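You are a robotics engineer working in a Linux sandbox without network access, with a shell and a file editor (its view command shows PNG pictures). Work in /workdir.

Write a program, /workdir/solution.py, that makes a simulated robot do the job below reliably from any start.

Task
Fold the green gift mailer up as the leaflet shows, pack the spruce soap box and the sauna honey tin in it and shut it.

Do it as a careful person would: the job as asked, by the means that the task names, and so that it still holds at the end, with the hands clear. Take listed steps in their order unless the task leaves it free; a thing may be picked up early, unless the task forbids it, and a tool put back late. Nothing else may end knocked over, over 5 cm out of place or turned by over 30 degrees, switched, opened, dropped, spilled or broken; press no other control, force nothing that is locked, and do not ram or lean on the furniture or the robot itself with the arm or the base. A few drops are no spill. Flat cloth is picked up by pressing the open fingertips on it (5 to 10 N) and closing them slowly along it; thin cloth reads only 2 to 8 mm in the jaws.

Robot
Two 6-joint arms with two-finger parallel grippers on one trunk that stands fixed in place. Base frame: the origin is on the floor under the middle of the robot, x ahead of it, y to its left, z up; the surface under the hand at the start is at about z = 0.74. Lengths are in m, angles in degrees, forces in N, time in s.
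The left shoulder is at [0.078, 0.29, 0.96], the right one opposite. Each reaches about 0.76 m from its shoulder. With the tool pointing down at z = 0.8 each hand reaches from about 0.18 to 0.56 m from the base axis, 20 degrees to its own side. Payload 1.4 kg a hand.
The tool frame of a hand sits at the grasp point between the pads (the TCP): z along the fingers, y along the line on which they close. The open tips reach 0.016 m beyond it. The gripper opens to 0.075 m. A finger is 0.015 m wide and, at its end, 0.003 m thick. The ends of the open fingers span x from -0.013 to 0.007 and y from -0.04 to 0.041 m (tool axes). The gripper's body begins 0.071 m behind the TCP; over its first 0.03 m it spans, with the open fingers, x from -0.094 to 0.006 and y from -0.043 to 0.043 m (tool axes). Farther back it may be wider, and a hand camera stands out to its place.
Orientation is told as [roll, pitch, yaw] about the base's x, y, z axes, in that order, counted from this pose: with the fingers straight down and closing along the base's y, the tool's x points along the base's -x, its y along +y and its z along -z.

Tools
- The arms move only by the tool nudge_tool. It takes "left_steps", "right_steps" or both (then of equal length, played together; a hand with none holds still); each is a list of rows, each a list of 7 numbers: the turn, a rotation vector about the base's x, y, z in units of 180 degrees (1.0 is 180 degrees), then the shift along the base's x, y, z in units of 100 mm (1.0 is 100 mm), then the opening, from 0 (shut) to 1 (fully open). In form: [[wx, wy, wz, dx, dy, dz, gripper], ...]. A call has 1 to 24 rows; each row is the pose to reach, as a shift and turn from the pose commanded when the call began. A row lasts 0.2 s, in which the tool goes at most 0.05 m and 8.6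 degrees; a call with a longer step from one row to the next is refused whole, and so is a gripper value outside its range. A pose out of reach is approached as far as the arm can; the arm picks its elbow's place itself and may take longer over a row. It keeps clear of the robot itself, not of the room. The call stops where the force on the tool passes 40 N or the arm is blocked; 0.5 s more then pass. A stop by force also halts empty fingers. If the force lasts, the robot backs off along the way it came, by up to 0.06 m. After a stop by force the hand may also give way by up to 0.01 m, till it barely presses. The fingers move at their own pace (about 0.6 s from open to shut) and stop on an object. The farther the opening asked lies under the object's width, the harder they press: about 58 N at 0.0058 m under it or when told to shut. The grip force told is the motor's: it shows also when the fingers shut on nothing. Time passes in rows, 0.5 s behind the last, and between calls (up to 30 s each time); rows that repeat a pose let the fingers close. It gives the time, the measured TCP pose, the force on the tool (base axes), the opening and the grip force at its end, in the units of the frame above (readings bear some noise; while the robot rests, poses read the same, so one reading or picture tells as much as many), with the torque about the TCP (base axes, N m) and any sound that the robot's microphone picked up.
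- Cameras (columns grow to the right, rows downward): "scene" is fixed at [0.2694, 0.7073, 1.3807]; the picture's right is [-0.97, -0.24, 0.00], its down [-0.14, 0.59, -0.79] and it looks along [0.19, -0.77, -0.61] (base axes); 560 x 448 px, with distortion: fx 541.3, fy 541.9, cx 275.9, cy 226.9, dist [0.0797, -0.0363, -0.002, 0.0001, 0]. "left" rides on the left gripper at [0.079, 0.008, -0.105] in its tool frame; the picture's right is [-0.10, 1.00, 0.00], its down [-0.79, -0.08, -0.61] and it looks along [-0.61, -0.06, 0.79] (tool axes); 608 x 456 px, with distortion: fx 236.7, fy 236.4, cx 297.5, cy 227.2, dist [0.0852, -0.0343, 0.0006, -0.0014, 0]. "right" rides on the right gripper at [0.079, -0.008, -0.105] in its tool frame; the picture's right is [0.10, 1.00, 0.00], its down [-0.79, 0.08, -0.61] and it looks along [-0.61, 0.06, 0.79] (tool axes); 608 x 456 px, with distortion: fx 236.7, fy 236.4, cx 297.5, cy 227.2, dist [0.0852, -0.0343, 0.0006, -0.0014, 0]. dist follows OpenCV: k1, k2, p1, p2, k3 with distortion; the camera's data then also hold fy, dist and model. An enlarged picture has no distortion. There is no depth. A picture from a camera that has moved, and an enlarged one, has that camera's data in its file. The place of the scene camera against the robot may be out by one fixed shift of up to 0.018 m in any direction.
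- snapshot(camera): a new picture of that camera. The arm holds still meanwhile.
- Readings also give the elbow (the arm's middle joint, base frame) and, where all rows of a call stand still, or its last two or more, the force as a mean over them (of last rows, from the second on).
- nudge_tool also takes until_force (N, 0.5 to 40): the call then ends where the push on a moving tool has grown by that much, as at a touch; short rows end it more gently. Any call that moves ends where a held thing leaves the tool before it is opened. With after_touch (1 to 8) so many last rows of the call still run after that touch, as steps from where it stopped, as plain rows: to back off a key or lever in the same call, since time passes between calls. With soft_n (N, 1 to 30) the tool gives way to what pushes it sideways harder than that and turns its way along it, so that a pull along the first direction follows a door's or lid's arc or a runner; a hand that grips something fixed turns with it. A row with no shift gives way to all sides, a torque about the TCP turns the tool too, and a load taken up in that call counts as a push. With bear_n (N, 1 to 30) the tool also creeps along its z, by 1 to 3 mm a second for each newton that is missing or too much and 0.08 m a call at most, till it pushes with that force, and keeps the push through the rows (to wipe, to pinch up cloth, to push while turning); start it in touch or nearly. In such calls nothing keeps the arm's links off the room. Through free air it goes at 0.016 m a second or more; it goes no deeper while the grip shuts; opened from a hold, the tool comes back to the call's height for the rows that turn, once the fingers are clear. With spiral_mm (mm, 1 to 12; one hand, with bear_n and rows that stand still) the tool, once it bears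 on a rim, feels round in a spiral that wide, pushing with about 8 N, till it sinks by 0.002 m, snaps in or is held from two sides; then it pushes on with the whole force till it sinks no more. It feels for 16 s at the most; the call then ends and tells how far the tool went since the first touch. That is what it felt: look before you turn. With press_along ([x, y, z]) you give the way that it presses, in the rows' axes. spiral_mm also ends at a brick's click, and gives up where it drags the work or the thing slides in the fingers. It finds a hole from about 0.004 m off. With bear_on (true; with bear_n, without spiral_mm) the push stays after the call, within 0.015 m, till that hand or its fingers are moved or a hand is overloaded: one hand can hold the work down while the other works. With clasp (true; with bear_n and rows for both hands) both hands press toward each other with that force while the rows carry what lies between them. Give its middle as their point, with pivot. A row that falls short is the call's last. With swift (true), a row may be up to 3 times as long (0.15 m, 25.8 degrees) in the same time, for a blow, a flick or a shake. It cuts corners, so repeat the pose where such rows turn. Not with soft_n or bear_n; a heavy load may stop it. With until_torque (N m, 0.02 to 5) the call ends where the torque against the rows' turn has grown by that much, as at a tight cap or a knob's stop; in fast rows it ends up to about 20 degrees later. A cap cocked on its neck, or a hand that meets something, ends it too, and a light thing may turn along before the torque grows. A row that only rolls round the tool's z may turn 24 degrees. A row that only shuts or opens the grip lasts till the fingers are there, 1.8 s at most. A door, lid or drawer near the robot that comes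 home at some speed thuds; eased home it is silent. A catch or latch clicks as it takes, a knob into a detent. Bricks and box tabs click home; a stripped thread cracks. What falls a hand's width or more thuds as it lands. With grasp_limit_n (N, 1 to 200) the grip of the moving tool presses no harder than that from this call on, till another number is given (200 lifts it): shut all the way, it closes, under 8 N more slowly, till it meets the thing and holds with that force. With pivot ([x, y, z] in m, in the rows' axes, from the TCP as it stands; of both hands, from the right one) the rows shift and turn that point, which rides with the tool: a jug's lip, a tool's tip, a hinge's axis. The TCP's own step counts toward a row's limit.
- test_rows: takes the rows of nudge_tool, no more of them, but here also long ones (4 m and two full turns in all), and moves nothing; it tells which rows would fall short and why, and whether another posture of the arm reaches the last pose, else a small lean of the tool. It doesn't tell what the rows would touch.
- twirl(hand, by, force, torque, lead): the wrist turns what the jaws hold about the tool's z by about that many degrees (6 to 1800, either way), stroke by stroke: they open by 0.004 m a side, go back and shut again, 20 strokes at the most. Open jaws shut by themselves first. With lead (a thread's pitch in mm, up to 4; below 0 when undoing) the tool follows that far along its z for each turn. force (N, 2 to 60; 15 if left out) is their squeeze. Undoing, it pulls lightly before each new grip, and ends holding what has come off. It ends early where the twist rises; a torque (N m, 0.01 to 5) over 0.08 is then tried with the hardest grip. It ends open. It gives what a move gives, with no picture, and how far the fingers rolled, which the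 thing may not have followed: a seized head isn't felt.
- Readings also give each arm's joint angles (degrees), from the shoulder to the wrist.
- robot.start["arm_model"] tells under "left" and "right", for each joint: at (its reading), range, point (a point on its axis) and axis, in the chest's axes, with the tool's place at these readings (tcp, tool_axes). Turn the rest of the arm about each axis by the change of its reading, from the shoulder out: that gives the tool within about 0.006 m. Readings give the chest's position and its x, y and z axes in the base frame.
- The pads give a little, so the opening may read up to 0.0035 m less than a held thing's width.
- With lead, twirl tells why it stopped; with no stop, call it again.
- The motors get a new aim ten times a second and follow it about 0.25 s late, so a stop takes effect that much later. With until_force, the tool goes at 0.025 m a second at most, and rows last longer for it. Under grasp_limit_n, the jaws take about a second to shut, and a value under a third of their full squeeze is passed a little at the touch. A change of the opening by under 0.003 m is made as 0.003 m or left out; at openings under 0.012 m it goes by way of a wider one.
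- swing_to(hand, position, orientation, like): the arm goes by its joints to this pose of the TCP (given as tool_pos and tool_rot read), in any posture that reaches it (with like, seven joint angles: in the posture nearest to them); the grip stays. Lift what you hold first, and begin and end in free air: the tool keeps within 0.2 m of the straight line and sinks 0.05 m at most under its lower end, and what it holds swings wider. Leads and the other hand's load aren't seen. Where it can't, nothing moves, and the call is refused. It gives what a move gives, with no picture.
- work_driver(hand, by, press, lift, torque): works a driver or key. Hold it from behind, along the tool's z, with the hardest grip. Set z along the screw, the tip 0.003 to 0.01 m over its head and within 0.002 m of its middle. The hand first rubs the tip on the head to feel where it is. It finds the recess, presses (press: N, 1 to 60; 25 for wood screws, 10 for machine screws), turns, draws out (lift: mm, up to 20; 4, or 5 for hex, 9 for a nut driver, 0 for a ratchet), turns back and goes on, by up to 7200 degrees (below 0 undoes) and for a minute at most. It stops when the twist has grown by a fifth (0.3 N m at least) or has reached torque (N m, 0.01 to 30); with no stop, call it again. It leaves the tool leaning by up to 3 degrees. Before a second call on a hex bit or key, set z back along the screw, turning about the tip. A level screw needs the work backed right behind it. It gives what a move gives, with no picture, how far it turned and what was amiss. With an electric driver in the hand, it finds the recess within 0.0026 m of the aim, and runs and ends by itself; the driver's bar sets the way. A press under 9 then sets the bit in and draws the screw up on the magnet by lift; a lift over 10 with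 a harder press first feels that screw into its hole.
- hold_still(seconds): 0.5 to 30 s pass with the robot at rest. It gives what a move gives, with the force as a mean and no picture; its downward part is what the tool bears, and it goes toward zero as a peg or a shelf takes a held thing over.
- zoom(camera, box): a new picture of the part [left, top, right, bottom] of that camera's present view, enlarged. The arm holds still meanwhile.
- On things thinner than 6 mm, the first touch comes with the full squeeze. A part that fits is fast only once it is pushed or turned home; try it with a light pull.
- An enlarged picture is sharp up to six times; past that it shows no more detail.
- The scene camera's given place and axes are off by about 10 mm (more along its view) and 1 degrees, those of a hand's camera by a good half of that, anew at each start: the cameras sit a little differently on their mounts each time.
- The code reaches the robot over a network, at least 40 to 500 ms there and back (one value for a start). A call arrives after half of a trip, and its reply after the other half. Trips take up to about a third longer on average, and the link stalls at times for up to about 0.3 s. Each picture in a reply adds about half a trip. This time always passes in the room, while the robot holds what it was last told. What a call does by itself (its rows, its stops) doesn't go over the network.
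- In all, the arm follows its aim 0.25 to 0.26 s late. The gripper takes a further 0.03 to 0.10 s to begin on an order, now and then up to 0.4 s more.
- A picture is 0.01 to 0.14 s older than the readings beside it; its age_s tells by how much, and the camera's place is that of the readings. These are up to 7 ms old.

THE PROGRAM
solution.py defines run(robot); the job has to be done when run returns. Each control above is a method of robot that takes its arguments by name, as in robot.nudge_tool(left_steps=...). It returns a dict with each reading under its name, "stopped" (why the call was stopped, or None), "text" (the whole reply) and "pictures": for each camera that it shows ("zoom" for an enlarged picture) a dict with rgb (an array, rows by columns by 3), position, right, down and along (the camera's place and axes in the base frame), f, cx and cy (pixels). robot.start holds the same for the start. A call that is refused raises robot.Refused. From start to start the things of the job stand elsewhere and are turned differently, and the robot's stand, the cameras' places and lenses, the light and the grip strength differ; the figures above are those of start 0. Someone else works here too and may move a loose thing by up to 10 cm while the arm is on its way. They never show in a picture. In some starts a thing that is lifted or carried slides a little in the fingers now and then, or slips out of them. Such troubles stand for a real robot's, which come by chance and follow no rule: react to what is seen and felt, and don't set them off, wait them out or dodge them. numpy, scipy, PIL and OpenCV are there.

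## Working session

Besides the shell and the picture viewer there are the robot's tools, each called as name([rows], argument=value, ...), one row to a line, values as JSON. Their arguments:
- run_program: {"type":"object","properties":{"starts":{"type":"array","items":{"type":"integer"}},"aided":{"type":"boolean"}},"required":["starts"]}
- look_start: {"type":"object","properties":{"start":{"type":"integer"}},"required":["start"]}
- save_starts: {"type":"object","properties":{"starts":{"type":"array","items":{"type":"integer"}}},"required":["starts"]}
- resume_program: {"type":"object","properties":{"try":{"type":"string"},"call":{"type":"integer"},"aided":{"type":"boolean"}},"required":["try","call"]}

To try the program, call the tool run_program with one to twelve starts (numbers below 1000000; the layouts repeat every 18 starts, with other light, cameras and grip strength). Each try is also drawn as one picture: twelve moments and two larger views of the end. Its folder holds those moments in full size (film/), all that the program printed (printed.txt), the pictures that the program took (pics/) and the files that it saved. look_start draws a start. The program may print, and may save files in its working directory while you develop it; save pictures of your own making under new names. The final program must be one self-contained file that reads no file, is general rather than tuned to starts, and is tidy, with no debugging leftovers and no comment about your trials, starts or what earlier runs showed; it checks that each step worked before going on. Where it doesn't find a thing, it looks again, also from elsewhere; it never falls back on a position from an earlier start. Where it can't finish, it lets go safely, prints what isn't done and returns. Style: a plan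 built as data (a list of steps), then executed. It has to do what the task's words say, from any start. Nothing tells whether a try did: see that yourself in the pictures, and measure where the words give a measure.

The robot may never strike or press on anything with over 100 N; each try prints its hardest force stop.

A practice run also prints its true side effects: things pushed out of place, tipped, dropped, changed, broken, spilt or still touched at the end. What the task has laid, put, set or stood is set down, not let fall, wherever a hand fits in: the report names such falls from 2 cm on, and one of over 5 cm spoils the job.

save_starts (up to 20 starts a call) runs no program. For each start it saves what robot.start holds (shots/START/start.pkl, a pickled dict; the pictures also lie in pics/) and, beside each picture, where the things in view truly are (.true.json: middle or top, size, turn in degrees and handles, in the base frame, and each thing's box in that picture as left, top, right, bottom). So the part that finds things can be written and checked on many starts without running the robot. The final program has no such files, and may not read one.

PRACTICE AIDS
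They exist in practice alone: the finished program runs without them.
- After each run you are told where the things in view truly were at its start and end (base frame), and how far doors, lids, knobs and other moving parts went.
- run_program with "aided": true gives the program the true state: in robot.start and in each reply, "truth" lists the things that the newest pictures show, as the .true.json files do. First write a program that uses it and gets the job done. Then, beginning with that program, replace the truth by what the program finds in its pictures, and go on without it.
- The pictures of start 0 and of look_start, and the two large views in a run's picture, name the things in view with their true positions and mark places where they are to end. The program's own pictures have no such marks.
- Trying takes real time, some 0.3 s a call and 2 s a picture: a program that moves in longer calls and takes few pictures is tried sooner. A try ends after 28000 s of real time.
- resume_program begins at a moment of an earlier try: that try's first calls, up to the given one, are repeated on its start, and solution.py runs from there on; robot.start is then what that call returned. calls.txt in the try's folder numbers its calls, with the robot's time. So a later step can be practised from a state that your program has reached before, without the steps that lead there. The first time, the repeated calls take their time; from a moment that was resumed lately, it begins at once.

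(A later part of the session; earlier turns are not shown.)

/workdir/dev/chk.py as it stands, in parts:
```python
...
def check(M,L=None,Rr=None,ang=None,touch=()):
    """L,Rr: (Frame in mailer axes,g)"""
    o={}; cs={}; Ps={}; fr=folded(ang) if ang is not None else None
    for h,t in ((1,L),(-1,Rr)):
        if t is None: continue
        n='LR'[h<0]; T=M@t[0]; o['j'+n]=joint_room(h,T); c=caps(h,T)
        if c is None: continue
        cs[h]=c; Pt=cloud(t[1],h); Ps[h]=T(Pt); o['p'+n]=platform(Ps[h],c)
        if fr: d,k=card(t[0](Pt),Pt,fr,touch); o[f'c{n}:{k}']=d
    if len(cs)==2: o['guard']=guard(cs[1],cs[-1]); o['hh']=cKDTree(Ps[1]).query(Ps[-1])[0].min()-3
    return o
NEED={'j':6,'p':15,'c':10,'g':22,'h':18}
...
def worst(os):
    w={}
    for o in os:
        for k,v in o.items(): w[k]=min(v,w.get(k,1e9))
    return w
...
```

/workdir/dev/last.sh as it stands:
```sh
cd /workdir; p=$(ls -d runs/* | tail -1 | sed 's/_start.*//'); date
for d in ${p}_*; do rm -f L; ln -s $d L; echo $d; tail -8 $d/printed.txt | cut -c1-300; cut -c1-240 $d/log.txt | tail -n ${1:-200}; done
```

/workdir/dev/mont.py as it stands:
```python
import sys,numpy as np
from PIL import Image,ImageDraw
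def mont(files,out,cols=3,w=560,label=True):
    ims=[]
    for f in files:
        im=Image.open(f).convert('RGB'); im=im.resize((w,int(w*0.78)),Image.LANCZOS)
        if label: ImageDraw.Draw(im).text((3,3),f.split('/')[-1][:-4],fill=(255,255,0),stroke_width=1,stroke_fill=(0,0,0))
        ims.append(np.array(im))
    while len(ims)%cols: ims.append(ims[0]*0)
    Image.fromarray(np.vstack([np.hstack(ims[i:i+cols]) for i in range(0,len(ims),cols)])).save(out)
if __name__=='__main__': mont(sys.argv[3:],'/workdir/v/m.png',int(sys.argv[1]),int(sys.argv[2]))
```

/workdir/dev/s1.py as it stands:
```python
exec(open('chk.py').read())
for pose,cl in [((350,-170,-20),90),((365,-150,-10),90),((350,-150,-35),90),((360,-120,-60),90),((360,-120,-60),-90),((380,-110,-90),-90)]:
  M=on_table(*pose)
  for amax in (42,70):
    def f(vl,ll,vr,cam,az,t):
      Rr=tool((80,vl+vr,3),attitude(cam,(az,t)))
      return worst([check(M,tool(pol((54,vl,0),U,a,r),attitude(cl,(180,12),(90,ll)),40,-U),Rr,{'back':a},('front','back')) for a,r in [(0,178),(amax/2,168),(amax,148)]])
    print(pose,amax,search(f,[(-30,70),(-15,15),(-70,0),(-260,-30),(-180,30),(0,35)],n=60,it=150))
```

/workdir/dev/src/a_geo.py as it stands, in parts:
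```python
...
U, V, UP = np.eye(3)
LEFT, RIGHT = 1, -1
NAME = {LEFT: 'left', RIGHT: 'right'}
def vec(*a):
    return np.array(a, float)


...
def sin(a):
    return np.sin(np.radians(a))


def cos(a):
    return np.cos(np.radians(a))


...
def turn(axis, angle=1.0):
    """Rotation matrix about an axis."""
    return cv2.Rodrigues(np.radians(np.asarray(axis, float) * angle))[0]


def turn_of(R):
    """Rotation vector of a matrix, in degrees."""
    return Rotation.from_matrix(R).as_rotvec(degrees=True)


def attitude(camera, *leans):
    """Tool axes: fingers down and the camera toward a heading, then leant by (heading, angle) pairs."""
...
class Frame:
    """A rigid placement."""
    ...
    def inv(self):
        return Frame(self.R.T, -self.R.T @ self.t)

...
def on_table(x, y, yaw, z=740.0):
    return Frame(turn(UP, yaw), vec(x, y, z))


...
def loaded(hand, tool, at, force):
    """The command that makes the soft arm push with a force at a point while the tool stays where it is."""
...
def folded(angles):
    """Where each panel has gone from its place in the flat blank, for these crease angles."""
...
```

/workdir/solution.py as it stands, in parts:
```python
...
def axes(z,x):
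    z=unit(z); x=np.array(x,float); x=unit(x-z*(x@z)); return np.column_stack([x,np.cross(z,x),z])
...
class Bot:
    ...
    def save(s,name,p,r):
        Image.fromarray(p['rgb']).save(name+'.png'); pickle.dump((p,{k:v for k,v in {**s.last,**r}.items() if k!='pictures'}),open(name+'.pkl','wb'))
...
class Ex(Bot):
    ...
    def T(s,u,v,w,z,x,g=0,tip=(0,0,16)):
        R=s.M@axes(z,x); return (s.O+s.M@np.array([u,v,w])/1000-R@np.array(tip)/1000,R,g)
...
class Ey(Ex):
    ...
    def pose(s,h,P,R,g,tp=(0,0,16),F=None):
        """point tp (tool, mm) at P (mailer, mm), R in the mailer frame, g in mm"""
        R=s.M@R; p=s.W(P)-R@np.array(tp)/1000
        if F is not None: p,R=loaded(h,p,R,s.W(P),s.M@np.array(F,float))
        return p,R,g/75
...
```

```bash
cd /workdir/dev; python3 - <<'E'
s=open('chk.py').read()
s=s.replace("fr=folded(ang) if ang is not None else None","fr=folded(ang) if ang is not None else None\n    if fr and 'root' in ang: fr={k:fr[ang['root']].inv@v for k,v in fr.items()}")
open('chk.py','w').write(s)
s=open('s1.py').read()
s=s.replace("{'back':a}","{'back':a,'root':'back'}").replace("((360,-120,-60),90),","")
open('s1.py','w').write(s)
E
time python3 s1.py
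```

```text
(350, -170, -20) 42 (array([  61.,    1.,  -56., -121.,  -80.,   32.]), 5, 'jL=29 pL=20 cL:table=31 cR:back=22 guard=39 cL:left front ear=16 cR:base=18 cL:front=15')
(350, -170, -20) 70 (array([  49.,   10.,  -65., -105.,  -81.,   33.]), 0, 'jL=7 pL=22 cL:table=29 cR:back=23 guard=40 hh=36 cL:left front ear=27 cR:base=20 cL:front=10 cR:right inner=18')
(365, -150, -10) 42 (array([ -12.,   11.,  -63., -152.,  -89.,   29.]), 5, 'jL=25 pL=24 cL:table=29 cR:right back ear=24 guard=28 cL:base=29 cR:base=17 cL:front=15')
(365, -150, -10) 70 (array([  11.,   15.,   -8., -172., -109.,   31.]), -7, 'jL=7 pL=29 cL:table=28 cR:back=22 guard=21 hh=30 cL:front=9 cR:front=3')
(350, -150, -35) 42 (array([  40.,    0.,  -66., -152.,  -42.,   17.]), 5, 'pL=20 cL:table=31 cR:lid=26 cL:base=31 cR:base=17 cL:front=15')
(350, -150, -35) 70 (array([ 61.,   1., -62., -99., -70.,  32.]), 1, 'jL=7 pL=33 cL:table=31 cR:back=23 guard=35 hh=35 cL:left front ear=16 cR:base=20 cL:front=11')
(360, -120, -60) 42 (array([   4.,   -3.,  -26., -173.,  -85.,    4.]), 5, 'pL=34 cL:table=31 cR:back=33 hh=30 cL:base=30 cR:base=17 cL:front=15')
(360, -120, -60) 70 (array([   6.,   -5.,  -69., -132.,  -20.,   14.]), 2, 'jL=16 pL=31 cL:table=30 cR:lid=28 cL:front=12 cR:base=18')
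(380, -110, -90) 42 (array([   3.,   -2.,   -8., -126., -115.,    5.]), 5, 'jL=27 cL:table=31 cR:back=33 cL:base=30 cR:base=18 cL:front=15')
(380, -110, -90) 70 (array([ -30.,   -2.,  -44., -137.,   15.,   11.]), 1, 'jL=7 cL:table=31 cR:lid=26 hh=38 cL:front=11 cR:base=18 cR:right front ear=18')
real	0m45.943s
user	0m46.070s
sys	0m0.047s
```

```bash
cd /workdir/dev; cat > src/b_rig.py <<'E'


# ---------------------------------------------------------------- moving
class Trouble(Exception):
    """A step did not go as it should."""


class Pose:
    """A fingertip at a point, with tool axes R. With finger (a direction) it is the pad on that side,
    else the middle between the pads; push is the force that it is to bring to bear."""

    def __init__(self, point, R, opening=0.0, finger=None, push=None, corner=0.0):
        self.point, self.R, self.opening, self.finger = np.asarray(point, float), R, opening, finger
        self.push, self.corner = push, corner

    def but(self, shift=(0, 0, 0), **changes):
        other = Pose(self.point + shift, self.R, self.opening, self.finger, self.push, self.corner)
        other.__dict__.update(changes)
        return other

    @property
    def tip(self):
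        side = 0 if self.finger is None else np.sign(self.R[:, 1] @ self.finger)
        return vec(self.corner, side * self.opening / 2, 16)

    @property
    def tool(self):
        return Frame(self.R, self.point - self.R @ self.tip)


class Arms:
    """Moves the hands through poses that are given in the axes of self.work."""

    def __init__(self, robot):
        self.robot, self.reading = robot, robot.start
        self.work = Frame()
        self.aim = {h: self.read(h) for h in NAME}
        self.opening = {h: min(75.0, self.width(h)) for h in NAME}
        self.pose = {}

    def read(self, hand):
        R = Rotation.from_euler('xyz', self.reading[NAME[hand] + '_tool_rot'], degrees=True).as_matrix()
        return Frame(R @ np.diag([-1.0, 1, -1]), 1000 * np.array(self.reading[NAME[hand] + '_tool_pos']))

    def width(self, hand):
        return 1000 * self.reading[NAME[hand] + '_grip_width']

    def grip(self, hand):
        return self.reading[NAME[hand] + '_grip_force']

    def force(self, hand):
        return self.work.R.T @ self.reading[NAME[hand] + '_ft_force']

    def as_read(self, hand, tool):
        return tool

    def as_true(self, hand, tool):
        return tool

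    def tool(self, hand):
        """Where the tool is, in the work's axes."""
        return self.work.inv @ self.as_true(hand, self.read(hand))

    def tip(self, hand):
        return self.tool(hand)(self.pose[hand].tip)

    def command(self, hand, pose):
        tool = self.as_read(hand, self.work @ pose.tool)
        if pose.push is not None:
            tool = loaded(hand, tool, tool(pose.tip), self.work.R @ pose.push)
        return tool

    def move(self, paths, step=40.0, swing=8.0, **options):
        """Plays {hand: poses} together; tells whether they were played to their end."""
        paths = {h: p if isinstance(p, list) else [p] for h, p in paths.items()}
        now = {h: (self.aim[h], self.opening[h]) for h in paths}
        rows = {h: [] for h in paths}
        for i in range(max(map(len, paths.values()))):
            poses = {h: p[min(i, len(p) - 1)] for h, p in paths.items()}
            goal = {h: (self.command(h, p), p.opening) for h, p in poses.items()}
            legs = {h: (goal[h][0].t - now[h][0].t, turn_of(goal[h][0].R @ now[h][0].R.T)) for h in paths}
            count = max(1, *(int(np.ceil(max(np.linalg.norm(d) / step, np.linalg.norm(w) / swing)))
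                             for d, w in legs.values()))
            for h, (d, w) in legs.items():
                tool, opening = now[h]
                rows[h] += [(Frame(turn(w, k) @ tool.R, tool.t + k * d), opening + k * (goal[h][1] - opening))
                            for k in np.arange(1, count + 1) / count]
            now = goal
        self.pose.update(poses)
        return all(self.play({h: r[i:i + 24] for h, r in rows.items()}, options)
                   for i in range(0, len(rows[h]), 24))

    def play(self, rows, options):
        steps = {NAME[h] + '_steps': [[*map(float, turn_of(tool.R @ self.aim[h].R.T) / 180),
                                       *map(float, (tool.t - self.aim[h].t) / 100),
                                       float(np.clip(opening / 75, 0, 1))] for tool, opening in r]
                 for h, r in rows.items()}
        self.reading = self.robot.nudge_tool(**steps, **options)
        cut = bool(self.reading['stopped']) or any('reach' in key for key in self.reading)
        for h, r in rows.items():
            self.aim[h], self.opening[h] = self.read(h) if cut else r[-1][0], r[-1][1]
        return not cut

    def go(self, hand, *poses, **options):
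        return self.move({hand: list(poses)}, **options)

    def here(self, hand):
        tool = self.work.inv @ self.as_true(hand, self.aim[hand])
        return Pose(tool(vec(0, 0, 16)), tool.R, self.opening[hand])

    def travel(self, hand, pose, height):
        """Up to a height, across, and down to a pose."""
        start = self.here(hand)
        return self.go(hand, *[p.but(UP * max(0, height - p.point[2]), push=None) for p in (start, pose)], pose)


def polar(hinge, way, angle, radius):
    """The point at a radius on a flap that lay along way from its hinge and has turned up by an angle."""
    return np.asarray(hinge, float) + radius * (way * cos(angle) + UP * sin(angle))
E
cat > x0.py <<'E'


import builtins,pickle
from PIL import Image
np.set_printoptions(precision=1,suppress=True,linewidth=200)
def print(*a):
    with open('log.txt','a') as f: builtins.print(*a,file=f)
TN={'front wall':'front','back wall':'back','lid':'lid','tuck flap':'tuck'}
for _s in ('left','right'):
    for _a,_b in (('front ear','front ear'),('back ear','back ear'),('outer wall','outer'),('wall top','top'),('inner wall','inner'),('lid wing','wing')): TN[f'{_s} {_a}']=f'{_s} {_b}'
def ab(k): return k[0].upper() if ' ' not in k else ''.join(w[0] for w in k.split())
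def thing(r,n): return next((t for t in r.get('truth',[]) if t['name']==n),None)
def ff(a): return ','.join(f'{x:.0f}' for x in a)
class Dev:
    def truth(s): return getattr(s,'tr',s.reading)
    def angles(s): return {TN[t['name'][18:]]:t['now'] for t in s.truth().get('truth',[]) if 'now' in t}
    def true_frame(s):
        m=thing(s.truth(),'green gift mailer')
        return m and on_table(m['centre'][0]*1000,m['centre'][1]*1000,m['yaw']+90)
    def play(s,rows,options):
        ok=super().play(rows,options); s.tr=s.reading
        if not ok: print('   !',str(s.reading['stopped'])[:90],[str(v)[:110] for k,v in s.reading.items() if 'reach' in k])
        return ok
    def st(s):
        o=' '.join(f'{ab(k)}={v:.0f}' for k,v in sorted(s.angles().items()) if abs(v)>1.5); m=thing(s.truth(),'green gift mailer')
        if m:
            d=s.work.inv(np.array(m['centre'])*1000)-[0,0,1]; y=(m['yaw']+90-s.work.yaw+180)%360-180
            if np.abs(d).max()>1.6 or abs(y)>1.2 or m['tilt']>1: o+=f" M{ff(d)} y{y:.0f} t{m['tilt']}"
        return o
    def pr(s,tag,*hands):
        print(tag,*[f"{NAME[h][0]} {ff(s.tip(h))} e{ff(s.tip(h)-s.pose[h].point)} F{ff(s.force(h))} g{s.width(h):.0f}/{s.grip(h):.1f}" for h in hands],'|',s.st())
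    def scene(s):
        s.tr=s.robot.snapshot(camera='scene'); s.sc=s.tr['pictures']['scene']; return s.sc
    def shot(s,name,at=(0,0,30),size=400,cam='scene'):
        if cam=='scene':
            c=s.sc if hasattr(s,'sc') else s.scene(); d=s.work(at)/1000-c['position']; z=d@c['along']; u=c['cx']+c['f']*(d@c['right'])/z; v=c['cy']+c['f']*(d@c['down'])/z
            w=min(280,c['f']*size/2000/z); h=w*0.8; u=np.clip(u,w,560-w); v=np.clip(v,h,448-h)
            s.tr=s.robot.zoom(camera='scene',box=[int(u-w),int(v-h),int(u+w),int(v+h)]); p=s.tr['pictures']['zoom']
        else: s.tr=s.robot.snapshot(camera=cam); p=s.tr['pictures'][cam]
        Image.fromarray(p['rgb']).save(name+'.png'); pickle.dump((p,s.reading,s.tr.get('truth')),open(name+'.pkl','wb'))
E
cat > go.sh <<'E'
cat src/a_geo.py src/b_rig.py x0.py "$@" > ../solution.py; python3 -m py_compile ../solution.py
E
cat > dry.py <<'E'
"""dry run: python3 dry.py x y yaw  -> clearances per nudge call"""
import sys,builtins,traceback
src=open('/workdir/solution.py').read(); exec(open('/workdir/dev/chk.py').read()); S={}; exec(src,S)
S['print']=lambda *a:None
S['Dev'].shot=lambda *a,**k:None; S['Dev'].scene=lambda *a:None
class Fake:
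    Refused=Exception
    def __init__(s,x,y,yaw):
        s.T={1:Frame(attitude(180),(300,145,973)),-1:Frame(attitude(180),(320,-95,953))}; s.g={1:75,-1:75}; s.t=0; s.m=(x,y,yaw); s.start=s.rd(); s.seen={}
    def rd(s):
        r={'stopped':None,'clock':s.t,'truth':[{'name':'green gift mailer','centre':[s.m[0]/1000,s.m[1]/1000,.741],'yaw':s.m[2]-90,'tilt':0}],'dry':1}
        for h,n in NAME.items():
            r[n+'_tool_pos']=s.T[h].t/1000; r[n+'_tool_rot']=Rotation.from_matrix(s.T[h].R@np.diag([-1.,1,-1])).as_euler('xyz',degrees=True)
            r[n+'_grip_width']=s.g[h]/1000; r[n+'_grip_force']=99; r[n+'_ft_force']=np.array([0,0,9.])
        return r
    def nudge_tool(s,**kw):
        T0=dict(s.T); os=[]; fr=[f for f in traceback.extract_stack() if f.filename=='<string>' and f.name not in('play','move','go','<genexpr>','travel')]
        f=sys._getframe()
        while f.f_code.co_name!='move': f=f.f_back
        A=f.f_locals['self']; M=Frame(A.work.R,A.work.t)
        for i in range(len(kw.get('left_steps') or kw.get('right_steps'))):
            for h,n in NAME.items():
                if n+'_steps' in kw: r=np.array(kw[n+'_steps'][i]); s.T[h]=Frame(turn(r[:3],180)@T0[h].R,T0[h].t+100*r[3:6]); s.g[h]=75*r[6]
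            o=check(M,(M.inv@s.T[1],s.g[1]),(M.inv@s.T[-1],s.g[-1]),getattr(A,'expect',None),getattr(A,'touch',())); s.t+=.2
            for h in NAME:
                p=A.pose.get(h)
                if p is not None and p.push is not None and NAME[h]+'_steps' not in kw: o={k:v for k,v in o.items() if k[:2]!='c'+'LR'[h<0]}
            os.append(o)
        s.t+=.7; key='>'.join(f'{f.name}:{f.lineno}' for f in fr[-2:]); s.seen[key]=worst(os+[s.seen.get(key,{})])
        return s.rd()
R=Fake(*map(float,sys.argv[1:4])); S['run'](R); lim=float(sys.argv[4]) if len(sys.argv)>4 else 0
for k,o in R.seen.items():
    b=' '.join(f'{n}={v:.0f}' for n,v in o.items() if v<NEED[n[0]]+lim)
    if b: print(k,b)
print('time',round(R.t))
E
cat > x1.py <<'E'
class X(Dev,Arms):
    def hold(s,h,P,R,F=22,hi=100):
        s.travel(h,Pose(np.array(P)+15*UP,R),hi); s.go(h,Pose(P,R,push=-F*UP),step=8); s.pr('hold',h)
    def catch(s,h,E,way,R,load,hi=80,g=40,corner=0):
        """E: the edge point on the table; way: from the hinge to the edge"""
        p=Pose(E+way*12,R,g,way,corner=corner); s.travel(h,p.but(18*UP),hi)
        for z in range(6,-13,-3):
            s.go(h,p.but(z*UP),step=8)
            if s.force(h)[2]>5: break
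        z0=s.tip(h)[2]; z=z0-2; s.pr('table',h); f=load; 
        for k in range(7):
            s.go(h,p.but(z*UP-way*12,push=-way*f),step=8)
            z-=np.clip((5-s.force(h)[2])/3,-2,2)
            if k and s.grip(h)>load*0.5: break
            f+=np.clip(load*1.2-2*s.grip(h),0,3)
        s.pr(f'push{k} {f:.1f}',h); return p,z0,f
E
cat > e7.py <<'E'
def run(robot):
    b=X(robot); b.work=b.true_frame(); L,R=LEFT,RIGHT
    b.move({L:Pose(b.work.inv((300,250,950)),attitude(150),40),R:Pose(b.work.inv((350,-300,950)),attitude(-150))}); b.scene()
    b.hold(R,(80,-15,3),attitude(-110,(-80,32)),20)
    A=attitude(90,(180,12)); p,z0,f=b.catch(L,vec(-114,55,0),-U,A,6); H=vec(54,55,z0)
    b.go(L,*[p.but(point=polar(H,-U,a,168),push=U*f*cos(a)) for a in (4,8,16,24,30)]); b.pr('arc',L)
    if b.grip(L)<1: return
    A=attitude(90,(180,12),(90,10)); p=p.but(R=A)
    for a,r in [(45,155),(60,143),(70,140)]:
        b.go(L,p.but(point=polar(H,-U,a,r))); b.pr(f'a{a}',L)
    p=b.pose[L]; b.go(L,*[p.but(opening=g) for g in (30,20,10,0,0)]); b.pr('pinch',L)
    b.shot('a1')
    q=b.pose[R].but(push=None); b.go(R,q.but((0,-15,30)),q.but((0,-150,100)))
    b.go(L,*[Pose(polar(H,-U,a,108)+UP*32,attitude(90,(180,t),(90,10))) for a,t in [(50,8),(25,4),(10,0),(0,0)]]); b.pr('low',L)
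    b.shot('a2')
    b.hold(R,(15,-50,3),attitude(-110,(-80,32)),27,hi=90)
    H=vec(-54,60,z0); p=Pose(polar(H,-U,85,45),attitude(90,(90,10)),40,-U)
    b.go(L,p.but(opening=20),p); b.pr('open',L)
    for a in (95,110,125,140,155,170,185):
        b.go(L,p.but(point=polar(H,-U,a,45),push=4*vec(sin(a),0,cos(a)))); b.pr(f'over{a}',L)
    b.shot('a3')
    for a in (150,120,100,80,60):
        b.go(L,p.but(point=polar(H,-U,a,45))); b.pr(f'back{a}',L)
    for a in (100,120,140):
        b.go(L,p.but(point=polar(H,-U,a,45),push=4*vec(sin(a),0,cos(a)))); b.pr(f'again{a}',L)
    b.go(L,p,p.but(UP*40)); b.pr('off',L)
    p=p.but(finger=U,opening=60); b.go(L,p.but(point=polar(H,-U,110,90)),p.but(point=polar(H,-U,110,45)))
    for a in (80,65,50,35,70,100):
        b.go(L,p.but(point=polar(H,-U,a,45))); b.pr(f'rev{a}',L)
E
sh go.sh x1.py e7.py; python3 dry.py 372 -132 -9; python3 dry.py 351 -133 -16
```

```text
run:369 hh=13
run:371 hh=2
run:374 hh=8
run:376 hh=7
run:377 hh=11
time 50
run:369 hh=13
run:371 hh=1
run:374 hh=8
run:376 hh=7
run:377 hh=11
time 50
```

```bash
cd /workdir/dev; sed -i 's/(15,-50,3)/(15,-58,3)/; s/H=vec(-54,60,z0); p=Pose(polar(H,-U,85,45),attitude(90,(90,10))/H=vec(-54,65,z0); p=Pose(polar(H,-U,85,45),attitude(90,(90,18))/' e7.py; sh go.sh x1.py e7.py; python3 dry.py 372 -132 -9
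```

```text
time 50
```

run_program(starts=[13], aided=true)

```text
start 13: the program ran to its end; ended at 17 s after 12 calls; force stops 0; side effects: gift box back is still touched; picture: runs/024_start13/film.png
truly, at the start (base frame, m): green gift mailer middle [0.351, -0.133, 0.741], turned -106.0 degrees; spruce soap box middle [0.27, 0.183, 0.753], turned -91.0 degrees; green gift mailer inside top [0.355, -0.134, 0.743], turned -106.0 degrees; sauna honey tin middle [0.363, 0.175, 0.753], turned -101.0 degrees; green gift mailer front wall middle [0.27, -0.11, 0.741], turned to 0.0 degrees (shut 90.0, open 0.0); green gift mailer left front ear middle [0.3, -0.006, 0.741], turned to -0.0 degrees (shut 90.0, open 0.0); green gift mailer left outer wall middle [0.383, -0.018, 0.741], turned to -0.0 degrees (shut 90.0, open 0.0); green gift mailer back wall middle [0.432, -0.156, 0.741], turned to -0.0 degrees (shut 90.0, open 0.0); green gift mailer right front ear middle [0.241, -0.215, 0.741], turned to -0.0 degrees (shut 90.0, open 0.0); green gift mailer right outer wall middle [0.318, -0.247, 0.741], turned to -0.0 degrees (shut 90.0, open 0.0); green gift mailer left wall top middle [0.392, 0.014, 0.741], turned to 0.0 degrees (shut 90.0, open 0.0); green gift mailer left back ear middle [0.46, -0.051, 0.741], turned to 0.0 degrees (shut 90.0, open 0.0); small order tray middle [0.315, 0.179, 0.745], turned -95.0 degrees; green gift mailer right wall top middle [0.309, -0.28, 0.741], turned to 0.0 degrees (shut 90.0, open 0.0); green gift mailer right back ear middle [0.401, -0.26, 0.741], turned to 0.0 degrees (shut 90.0, open 0.0); green gift mailer left inner wall middle [0.401, 0.046, 0.741], turned to 0.0 degrees (shut 90.0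, open 0.0)
truly, at the end (base frame, m): green gift mailer middle [0.355, -0.131, 0.742], turned -108.0 degrees; spruce soap box middle [0.27, 0.183, 0.753], turned -91.0 degrees; green gift mailer inside top [0.359, -0.132, 0.743], turned -108.0 degrees; sauna honey tin middle [0.363, 0.175, 0.753], turned -101.0 degrees; green gift mailer back wall middle [0.435, -0.157, 0.741], turned to 0.1 degrees (shut 90.0, open 0.0); green gift mailer right back ear middle [0.401, -0.26, 0.742], turned to 0.2 degrees (shut 90.0, open 0.0); green gift mailer lid middle [0.514, -0.182, 0.742], turned to 0.0 degrees (shut 90.0, open 0.0); green gift mailer right lid wing middle [0.484, -0.277, 0.742], turned to 0.0 degrees (shut 90.0, open 0.0); green gift mailer right outer wall middle [0.318, -0.244, 0.742], turned to 0.2 degrees (shut 90.0, open 0.0); green gift mailer left front ear middle [0.309, -0.002, 0.742], turned to -0.0 degrees (shut 90.0, open 0.0); green gift mailer front wall middle [0.275, -0.105, 0.742], turned to 0.5 degrees (shut 90.0, open 0.0); green gift mailer left outer wall middle [0.391, -0.018, 0.742], turned to 0.2 degrees (shut 90.0, open 0.0); green gift mailer right wall top middle [0.308, -0.277, 0.742], turned to -0.0 degrees (shut 90.0, open 0.0); green gift mailer left back ear middle [0.467, -0.053, 0.742], turned to 0.1 degrees (shut 90.0, open 0.0); green gift mailer left wall top middle [0.402, 0.014, 0.742], turned to -0.0 degrees (shut 90.0, open 0.0); green gift mailer left lid wing middle [0.545, -0.088, 0.742], turned to 0.0 degrees (shut 90.0, open 0.0)
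truly, parts that move: green gift mailer front wall turns from 90 (shut) to 0 (open) degrees: 0 at the start, -0.1 to 0.5 on the way, 0.5 at the end; green gift mailer left front ear turns from 90 (shut) to 0 (open) degrees: -0 at the start, -0 to -0 on the way, -0 at the end; green gift mailer left outer wall turns from 90 (shut) to 0 (open) degrees: -0 at the start, -0 to 0.2 on the way, 0.2 at the end; green gift mailer back wall turns from 90 (shut) to 0 (open) degrees: -0 at the start, -0 to 0.1 on the way, 0.1 at the end; green gift mailer right front ear turns from 90 (shut) to 0 (open) degrees: -0 at the start, -0 to -0 on the way, -0 at the end; green gift mailer right outer wall turns from 90 (shut) to 0 (open) degrees: -0 at the start, -0 to 0.2 on the way, 0.2 at the end; green gift mailer left wall top turns from 90 (shut) to 0 (open) degrees: 0 at the start, 0 to 0 on the way, -0 at the end; green gift mailer left back ear turns from 90 (shut) to 0 (open) degrees: 0 at the start, 0 to 0.1 on the way, 0.1 at the end
```

```bash
cd /workdir/dev; sh last.sh
```

```text
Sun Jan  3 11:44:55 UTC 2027
runs/024_start13
hold r 75,-26,0 e-5,-11,-3 F-1,-4,28 g0/46.2 | 
table l -127,55,6 e-1,-0,3 F1,-3,8 g40/0.1 | 
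push3 14.2 l -102,64,9 e12,9,8 F-10,4,2 g41/3.1 |  M3,2,1 y-1 t0
arc l -58,59,98 e34,4,8 F-0,-1,-1 g40/0.1 |  M3,3,1 y-2 t0
```

```bash
cd /workdir; python3 dev/mont.py 3 520 shots/13/pics/000_right.png shots/13/pics/000_left.png shots/6/pics/000_right.png shots/16/pics/000_right.png shots/9/pics/000_right.png shots/4/pics/000_left.png; cat shots/13/pics/000_right.json | head -c 900
```

```text
{"position": [0.236, -0.1216, 1.0582], "right": [-0.1068, 0.9942, 0.0118], "down": [0.7867, 0.0773, 0.6124], "along": [0.6079, 0.0747, -0.7905], "f": 236.7, "cx": 297.5, "cy": 227.2, "fy": 236.4, "dist": [0.0852, -0.0343, 0.0006, -0.0014, 0], "model": "radial", "age_s": 0.026}
```

View /workdir/v/m.png

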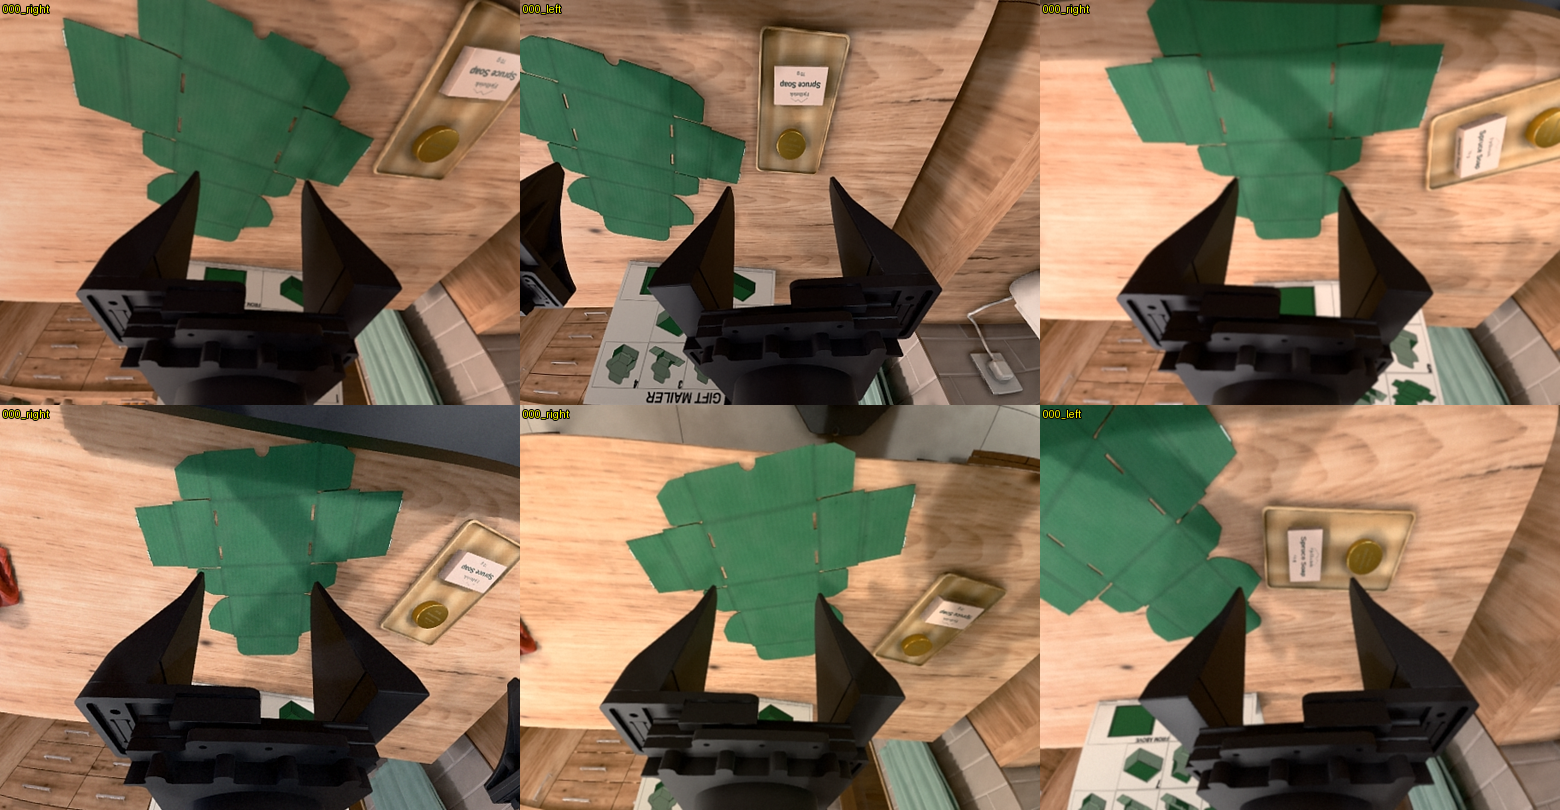

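```bash
cd /workdir/dev; cat > e8.py <<'E'
def run(robot):
    b=X(robot); b.work=b.true_frame()
    park={h:Pose(b.work.inv((300,300*h,950)),attitude(150*h),75) for h in NAME}
    for h in NAME:
        b.go(-h,park[-h])
        for i,(P,c,le,g) in enumerate([((0,60,150),160,(90,10),75),((-60,60,70),90,(180,12),40),((-40,70,70),90,(90,20),0),((0,180,60),180,(90,15),60),((0,60,60),180,(90,35),20),
            ((40,60,60),110,(80,32),0),((40,80,120),180,(180,25),75),((0,200,120),120,(0,0),75),((0,60,150),160,(90,10),75)]):
            b.go(h,Pose(vec(*P)*(1,h,1),attitude(c*h,(le[0]*h,le[1])),g)); b.shot(f'{NAME[h]}{i}',cam=NAME[h])
    b.go(h,park[h]); b.shot('scene',cam='scene',size=2000)
E
sh go.sh x1.py e8.py; python3 dry.py 372 -132 -9; python3 dry.py 351 -133 -16; python3 dry.py 302 -144 1
```

```text
run:359 jL=-99
time 46
run:359 jL=-99
time 46
time 45
```

run_program(starts=[2,13], aided=true)

```text
start 2: the program ran to its end; ended at 72 s after 41 calls; force stops 0; side effects: none; picture: runs/025_start2/film.png
truly, at the start (base frame, m): green gift mailer middle [0.302, -0.144, 0.741], turned -89.0 degrees; spruce soap box middle [0.436, 0.164, 0.753], turned 46.0 degrees; green gift mailer inside top [0.306, -0.144, 0.743], turned -89.0 degrees; sauna honey tin middle [0.374, 0.233, 0.753], turned 36.0 degrees; green gift mailer back wall middle [0.387, -0.142, 0.741], turned to -0.0 degrees (shut 90.0, open 0.0); green gift mailer right back ear middle [0.388, -0.251, 0.741], turned to 0.0 degrees (shut 90.0, open 0.0); green gift mailer right outer wall middle [0.305, -0.263, 0.741], turned to -0.0 degrees (shut 90.0, open 0.0); green gift mailer lid middle [0.469, -0.14, 0.741], turned to -0.0 degrees (shut 90.0, open 0.0);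 green gift mailer right wall top middle [0.306, -0.297, 0.741], turned to 0.0 degrees (shut 90.0, open 0.0); green gift mailer right lid wing middle [0.472, -0.239, 0.741], turned to 0.0 degrees (shut 90.0, open 0.0); green gift mailer front wall middle [0.218, -0.146, 0.741], turned to -0.0 degrees (shut 90.0, open 0.0); green gift mailer left back ear middle [0.382, -0.033, 0.741], turned to 0.0 degrees (shut 90.0, open 0.0); water jug middle [0.485, 0.72, 0.912], turned -70.0 degrees; green gift mailer left outer wall middle [0.299, -0.025, 0.741], turned to -0.0 degrees (shut 90.0, open 0.0); green gift mailer right front ear middle [0.222, -0.255, 0.741], turned to -0.0 degrees (shut 90.0, open 0.0); green gift mailer right inner wall middle [0.307, -0.33, 0.741], turned to 0.0 degrees (shut 90.0, open 0.0)
truly, at the end (base frame, m): green gift mailer middle [0.302, -0.144, 0.741], turned -89.0 degrees; spruce soap box middle [0.436, 0.164, 0.753], turned 46.0 degrees; green gift mailer inside top [0.306, -0.144, 0.743], turned -89.0 degrees; sauna honey tin middle [0.374, 0.233, 0.753], turned 36.0 degrees; green gift mailer right wall top middle [0.306, -0.297, 0.741], turned to 0.0 degrees (shut 90.0, open 0.0); green gift mailer right outer wall middle [0.305, -0.263, 0.741], turned to -0.0 degrees (shut 90.0, open 0.0); green gift mailer right inner wall middle [0.307, -0.33, 0.741], turned to 0.0 degrees (shut 90.0, open 0.0); green gift mailer right front ear middle [0.222, -0.255, 0.741], turned to -0.0 degrees (shut 90.0, open 0.0); green gift mailer right back ear middle [0.388, -0.251, 0.741], turned to 0.0 degrees (shut 90.0, open 0.0); small order tray middle [0.406, 0.197, 0.745], turned 42.0 degrees; green gift mailer front wall middle [0.218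, -0.146, 0.741], turned to -0.0 degrees (shut 90.0, open 0.0); green gift mailer back wall middle [0.387, -0.142, 0.741], turned to -0.0 degrees (shut 90.0, open 0.0); green gift mailer right lid wing middle [0.472, -0.239, 0.741], turned to 0.0 degrees (shut 90.0, open 0.0); green gift mailer lid middle [0.469, -0.14, 0.741], turned to -0.0 degrees (shut 90.0, open 0.0); green gift mailer left inner wall middle [0.297, 0.042, 0.741], turned to 0.0 degrees (shut 90.0, open 0.0); green gift mailer left outer wall middle [0.299, -0.025, 0.741], turned to -0.0 degrees (shut 90.0, open 0.0)
truly, parts that move: green gift mailer back wall turns from 90 (shut) to 0 (open) degrees: -0 at the start, -0 to -0 on the way, -0 at the end; green gift mailer right back ear turns from 90 (shut) to 0 (open) degrees: 0 at the start, 0 to 0 on the way, 0 at the end; green gift mailer right outer wall turns from 90 (shut) to 0 (open) degrees: -0 at the start, -0 to -0 on the way, -0 at the end; green gift mailer lid turns from 90 (shut) to 0 (open) degrees: -0 at the start, -0 to -0 on the way, -0 at the end; green gift mailer right wall top turns from 90 (shut) to 0 (open) degrees: 0 at the start, 0 to 0 on the way, 0 at the end; green gift mailer right lid wing turns from 90 (shut) to 0 (open) degrees: 0 at the start, 0 to 0 on the way, 0 at the end; green gift mailer front wall turns from 90 (shut) to 0 (open) degrees: -0 at the start, -0 to -0 on the way, -0 at the end; green gift mailer left back ear turns from 90 (shut) to 0 (open) degrees: 0 at the start, 0 to 0 on the way, 0 at the end

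start 13: the program ran to its end; ended at 50 s after 41 calls; force stops 0; side effects: none; picture: runs/025_start13/film.png
truly, at the start (base frame, m): green gift mailer middle [0.351, -0.133, 0.741], turned -106.0 degrees; spruce soap box middle [0.27, 0.183, 0.753], turned -91.0 degrees; green gift mailer inside top [0.355, -0.134, 0.743], turned -106.0 degrees; sauna honey tin middle [0.363, 0.175, 0.753], turned -101.0 degrees; green gift mailer front wall middle [0.27, -0.11, 0.741], turned to 0.0 degrees (shut 90.0, open 0.0); green gift mailer left front ear middle [0.3, -0.006, 0.741], turned to -0.0 degrees (shut 90.0, open 0.0); green gift mailer left outer wall middle [0.383, -0.018, 0.741], turned to -0.0 degrees (shut 90.0, open 0.0); green gift mailer back wall middle [0.432, -0.156, 0.741], turned to -0.0 degrees (shut 90.0, open 0.0); green gift mailer right front ear middle [0.241, -0.215, 0.741], turned to -0.0 degrees (shut 90.0, open 0.0); green gift mailer right outer wall middle [0.318, -0.247, 0.741], turned to -0.0 degrees (shut 90.0, open 0.0); green gift mailer left wall top middle [0.392, 0.014, 0.741], turned to 0.0 degrees (shut 90.0, open 0.0); green gift mailer left back ear middle [0.46, -0.051, 0.741], turned to 0.0 degrees (shut 90.0, open 0.0); small order tray middle [0.315, 0.179, 0.745], turned -95.0 degrees; green gift mailer right wall top middle [0.309, -0.28, 0.741], turned to 0.0 degrees (shut 90.0, open 0.0); green gift mailer right back ear middle [0.401, -0.26, 0.741], turned to 0.0 degrees (shut 90.0, open 0.0); green gift mailer left inner wall middle [0.401, 0.046, 0.741], turned to 0.0 degrees (shut 90.0, open 0.0)
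truly, at the end (base frame, m): green gift mailer middle [0.351, -0.133, 0.741], turned -106.0 degrees; spruce soap box middle [0.27, 0.183, 0.753], turned -91.0 degrees; green gift mailer inside top [0.355, -0.134, 0.743], turned -106.0 degrees; sauna honey tin middle [0.363, 0.175, 0.753], turned -101.0 degrees; green gift mailer right inner wall middle [0.3, -0.312, 0.741], turned to 0.0 degrees (shut 90.0, open 0.0); green gift mailer right wall top middle [0.309, -0.28, 0.741], turned to 0.0 degrees (shut 90.0, open 0.0); green gift mailer right outer wall middle [0.318, -0.247, 0.741], turned to -0.0 degrees (shut 90.0, open 0.0); green gift mailer right front ear middle [0.241, -0.215, 0.741], turned to -0.0 degrees (shut 90.0, open 0.0); green gift mailer right back ear middle [0.401, -0.26, 0.741], turned to 0.0 degrees (shut 90.0, open 0.0); small order tray middle [0.315, 0.179, 0.745], turned -95.0 degrees; green gift mailer right lid wing middle [0.485, -0.274, 0.741], turned to 0.0 degrees (shut 90.0, open 0.0); green gift mailer front wall middle [0.27, -0.11, 0.741], turned to 0.0 degrees (shut 90.0, open 0.0); green gift mailer back wall middle [0.432, -0.156, 0.741], turned to -0.0 degrees (shut 90.0, open 0.0); green gift mailer lid middle [0.512, -0.178, 0.741], turned to -0.0 degrees (shut 90.0, open 0.0); green gift mailer left inner wall middle [0.401, 0.046, 0.741], turned to 0.0 degrees (shut 90.0, open 0.0); green gift mailer left outer wall middle [0.383, -0.018, 0.741], turned to -0.0 degrees (shut 90.0, open 0.0)
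truly, parts that move: green gift mailer front wall turns from 90 (shut) to 0 (open) degrees: 0 at the start, 0 to 0 on the way, 0 at the end; green gift mailer left front ear turns from 90 (shut) to 0 (open) degrees: -0 at the start, -0 to -0 on the way, -0 at the end; green gift mailer left outer wall turns from 90 (shut) to 0 (open) degrees: -0 at the start, -0 to -0 on the way, -0 at the end; green gift mailer back wall turns from 90 (shut) to 0 (open) degrees: -0 at the start, -0 to -0 on the way, -0 at the end; green gift mailer right front ear turns from 90 (shut) to 0 (open) degrees: -0 at the start, -0 to -0 on the way, -0 at the end; green gift mailer right outer wall turns from 90 (shut) to 0 (open) degrees: -0 at the start, -0 to -0 on the way, -0 at the end; green gift mailer left wall top turns from 90 (shut) to 0 (open) degrees: 0 at the start, 0 to 0 on the way, 0 at the end; green gift mailer left back ear turns from 90 (shut) to 0 (open) degrees: 0 at the start, 0 to 0 on the way, 0 at the end
```

```bash
cd /workdir/dev; sh last.sh; cd ..; ls L; python3 - <<'E'
from PIL import Image
import numpy as np
ims=[np.array(Image.open(f'/workdir/{f}').convert('RGB').crop(b).resize((600,450),Image.BICUBIC)) for f,b in [('shots/13/pics/000_right.png',(190,180,390,330)),('L/left1.png',(200,150,400,300)),('L/left2.png',(200,150,400,300))]]
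Image.fromarray(np.hstack(ims)).save('/workdir/v/m.png')
E
```

```text
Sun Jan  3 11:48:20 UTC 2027
runs/025_start13
runs/025_start2
calls.txt
film
film.png
left0.pkl
left0.png
left1.pkl
left1.png
left2.pkl
left2.png
left3.pkl
left3.png
left4.pkl
left4.png
left5.pkl
left5.png
left6.pkl
left6.png
left7.pkl
left7.png
left8.pkl
left8.png
pics
printed.txt
right0.pkl
right0.png
right1.pkl
right1.png
right2.pkl
right2.png
right3.pkl
right3.png
right4.pkl
right4.png
right5.pkl
right5.png
right6.pkl
right6.png
right7.pkl
right7.png
right8.pkl
right8.png
scene.pkl
scene.png
solution.pycut: runs/025_start13/log.txt: No such file or directory
cut: runs/025_start2/log.txt: No such file or directory
```

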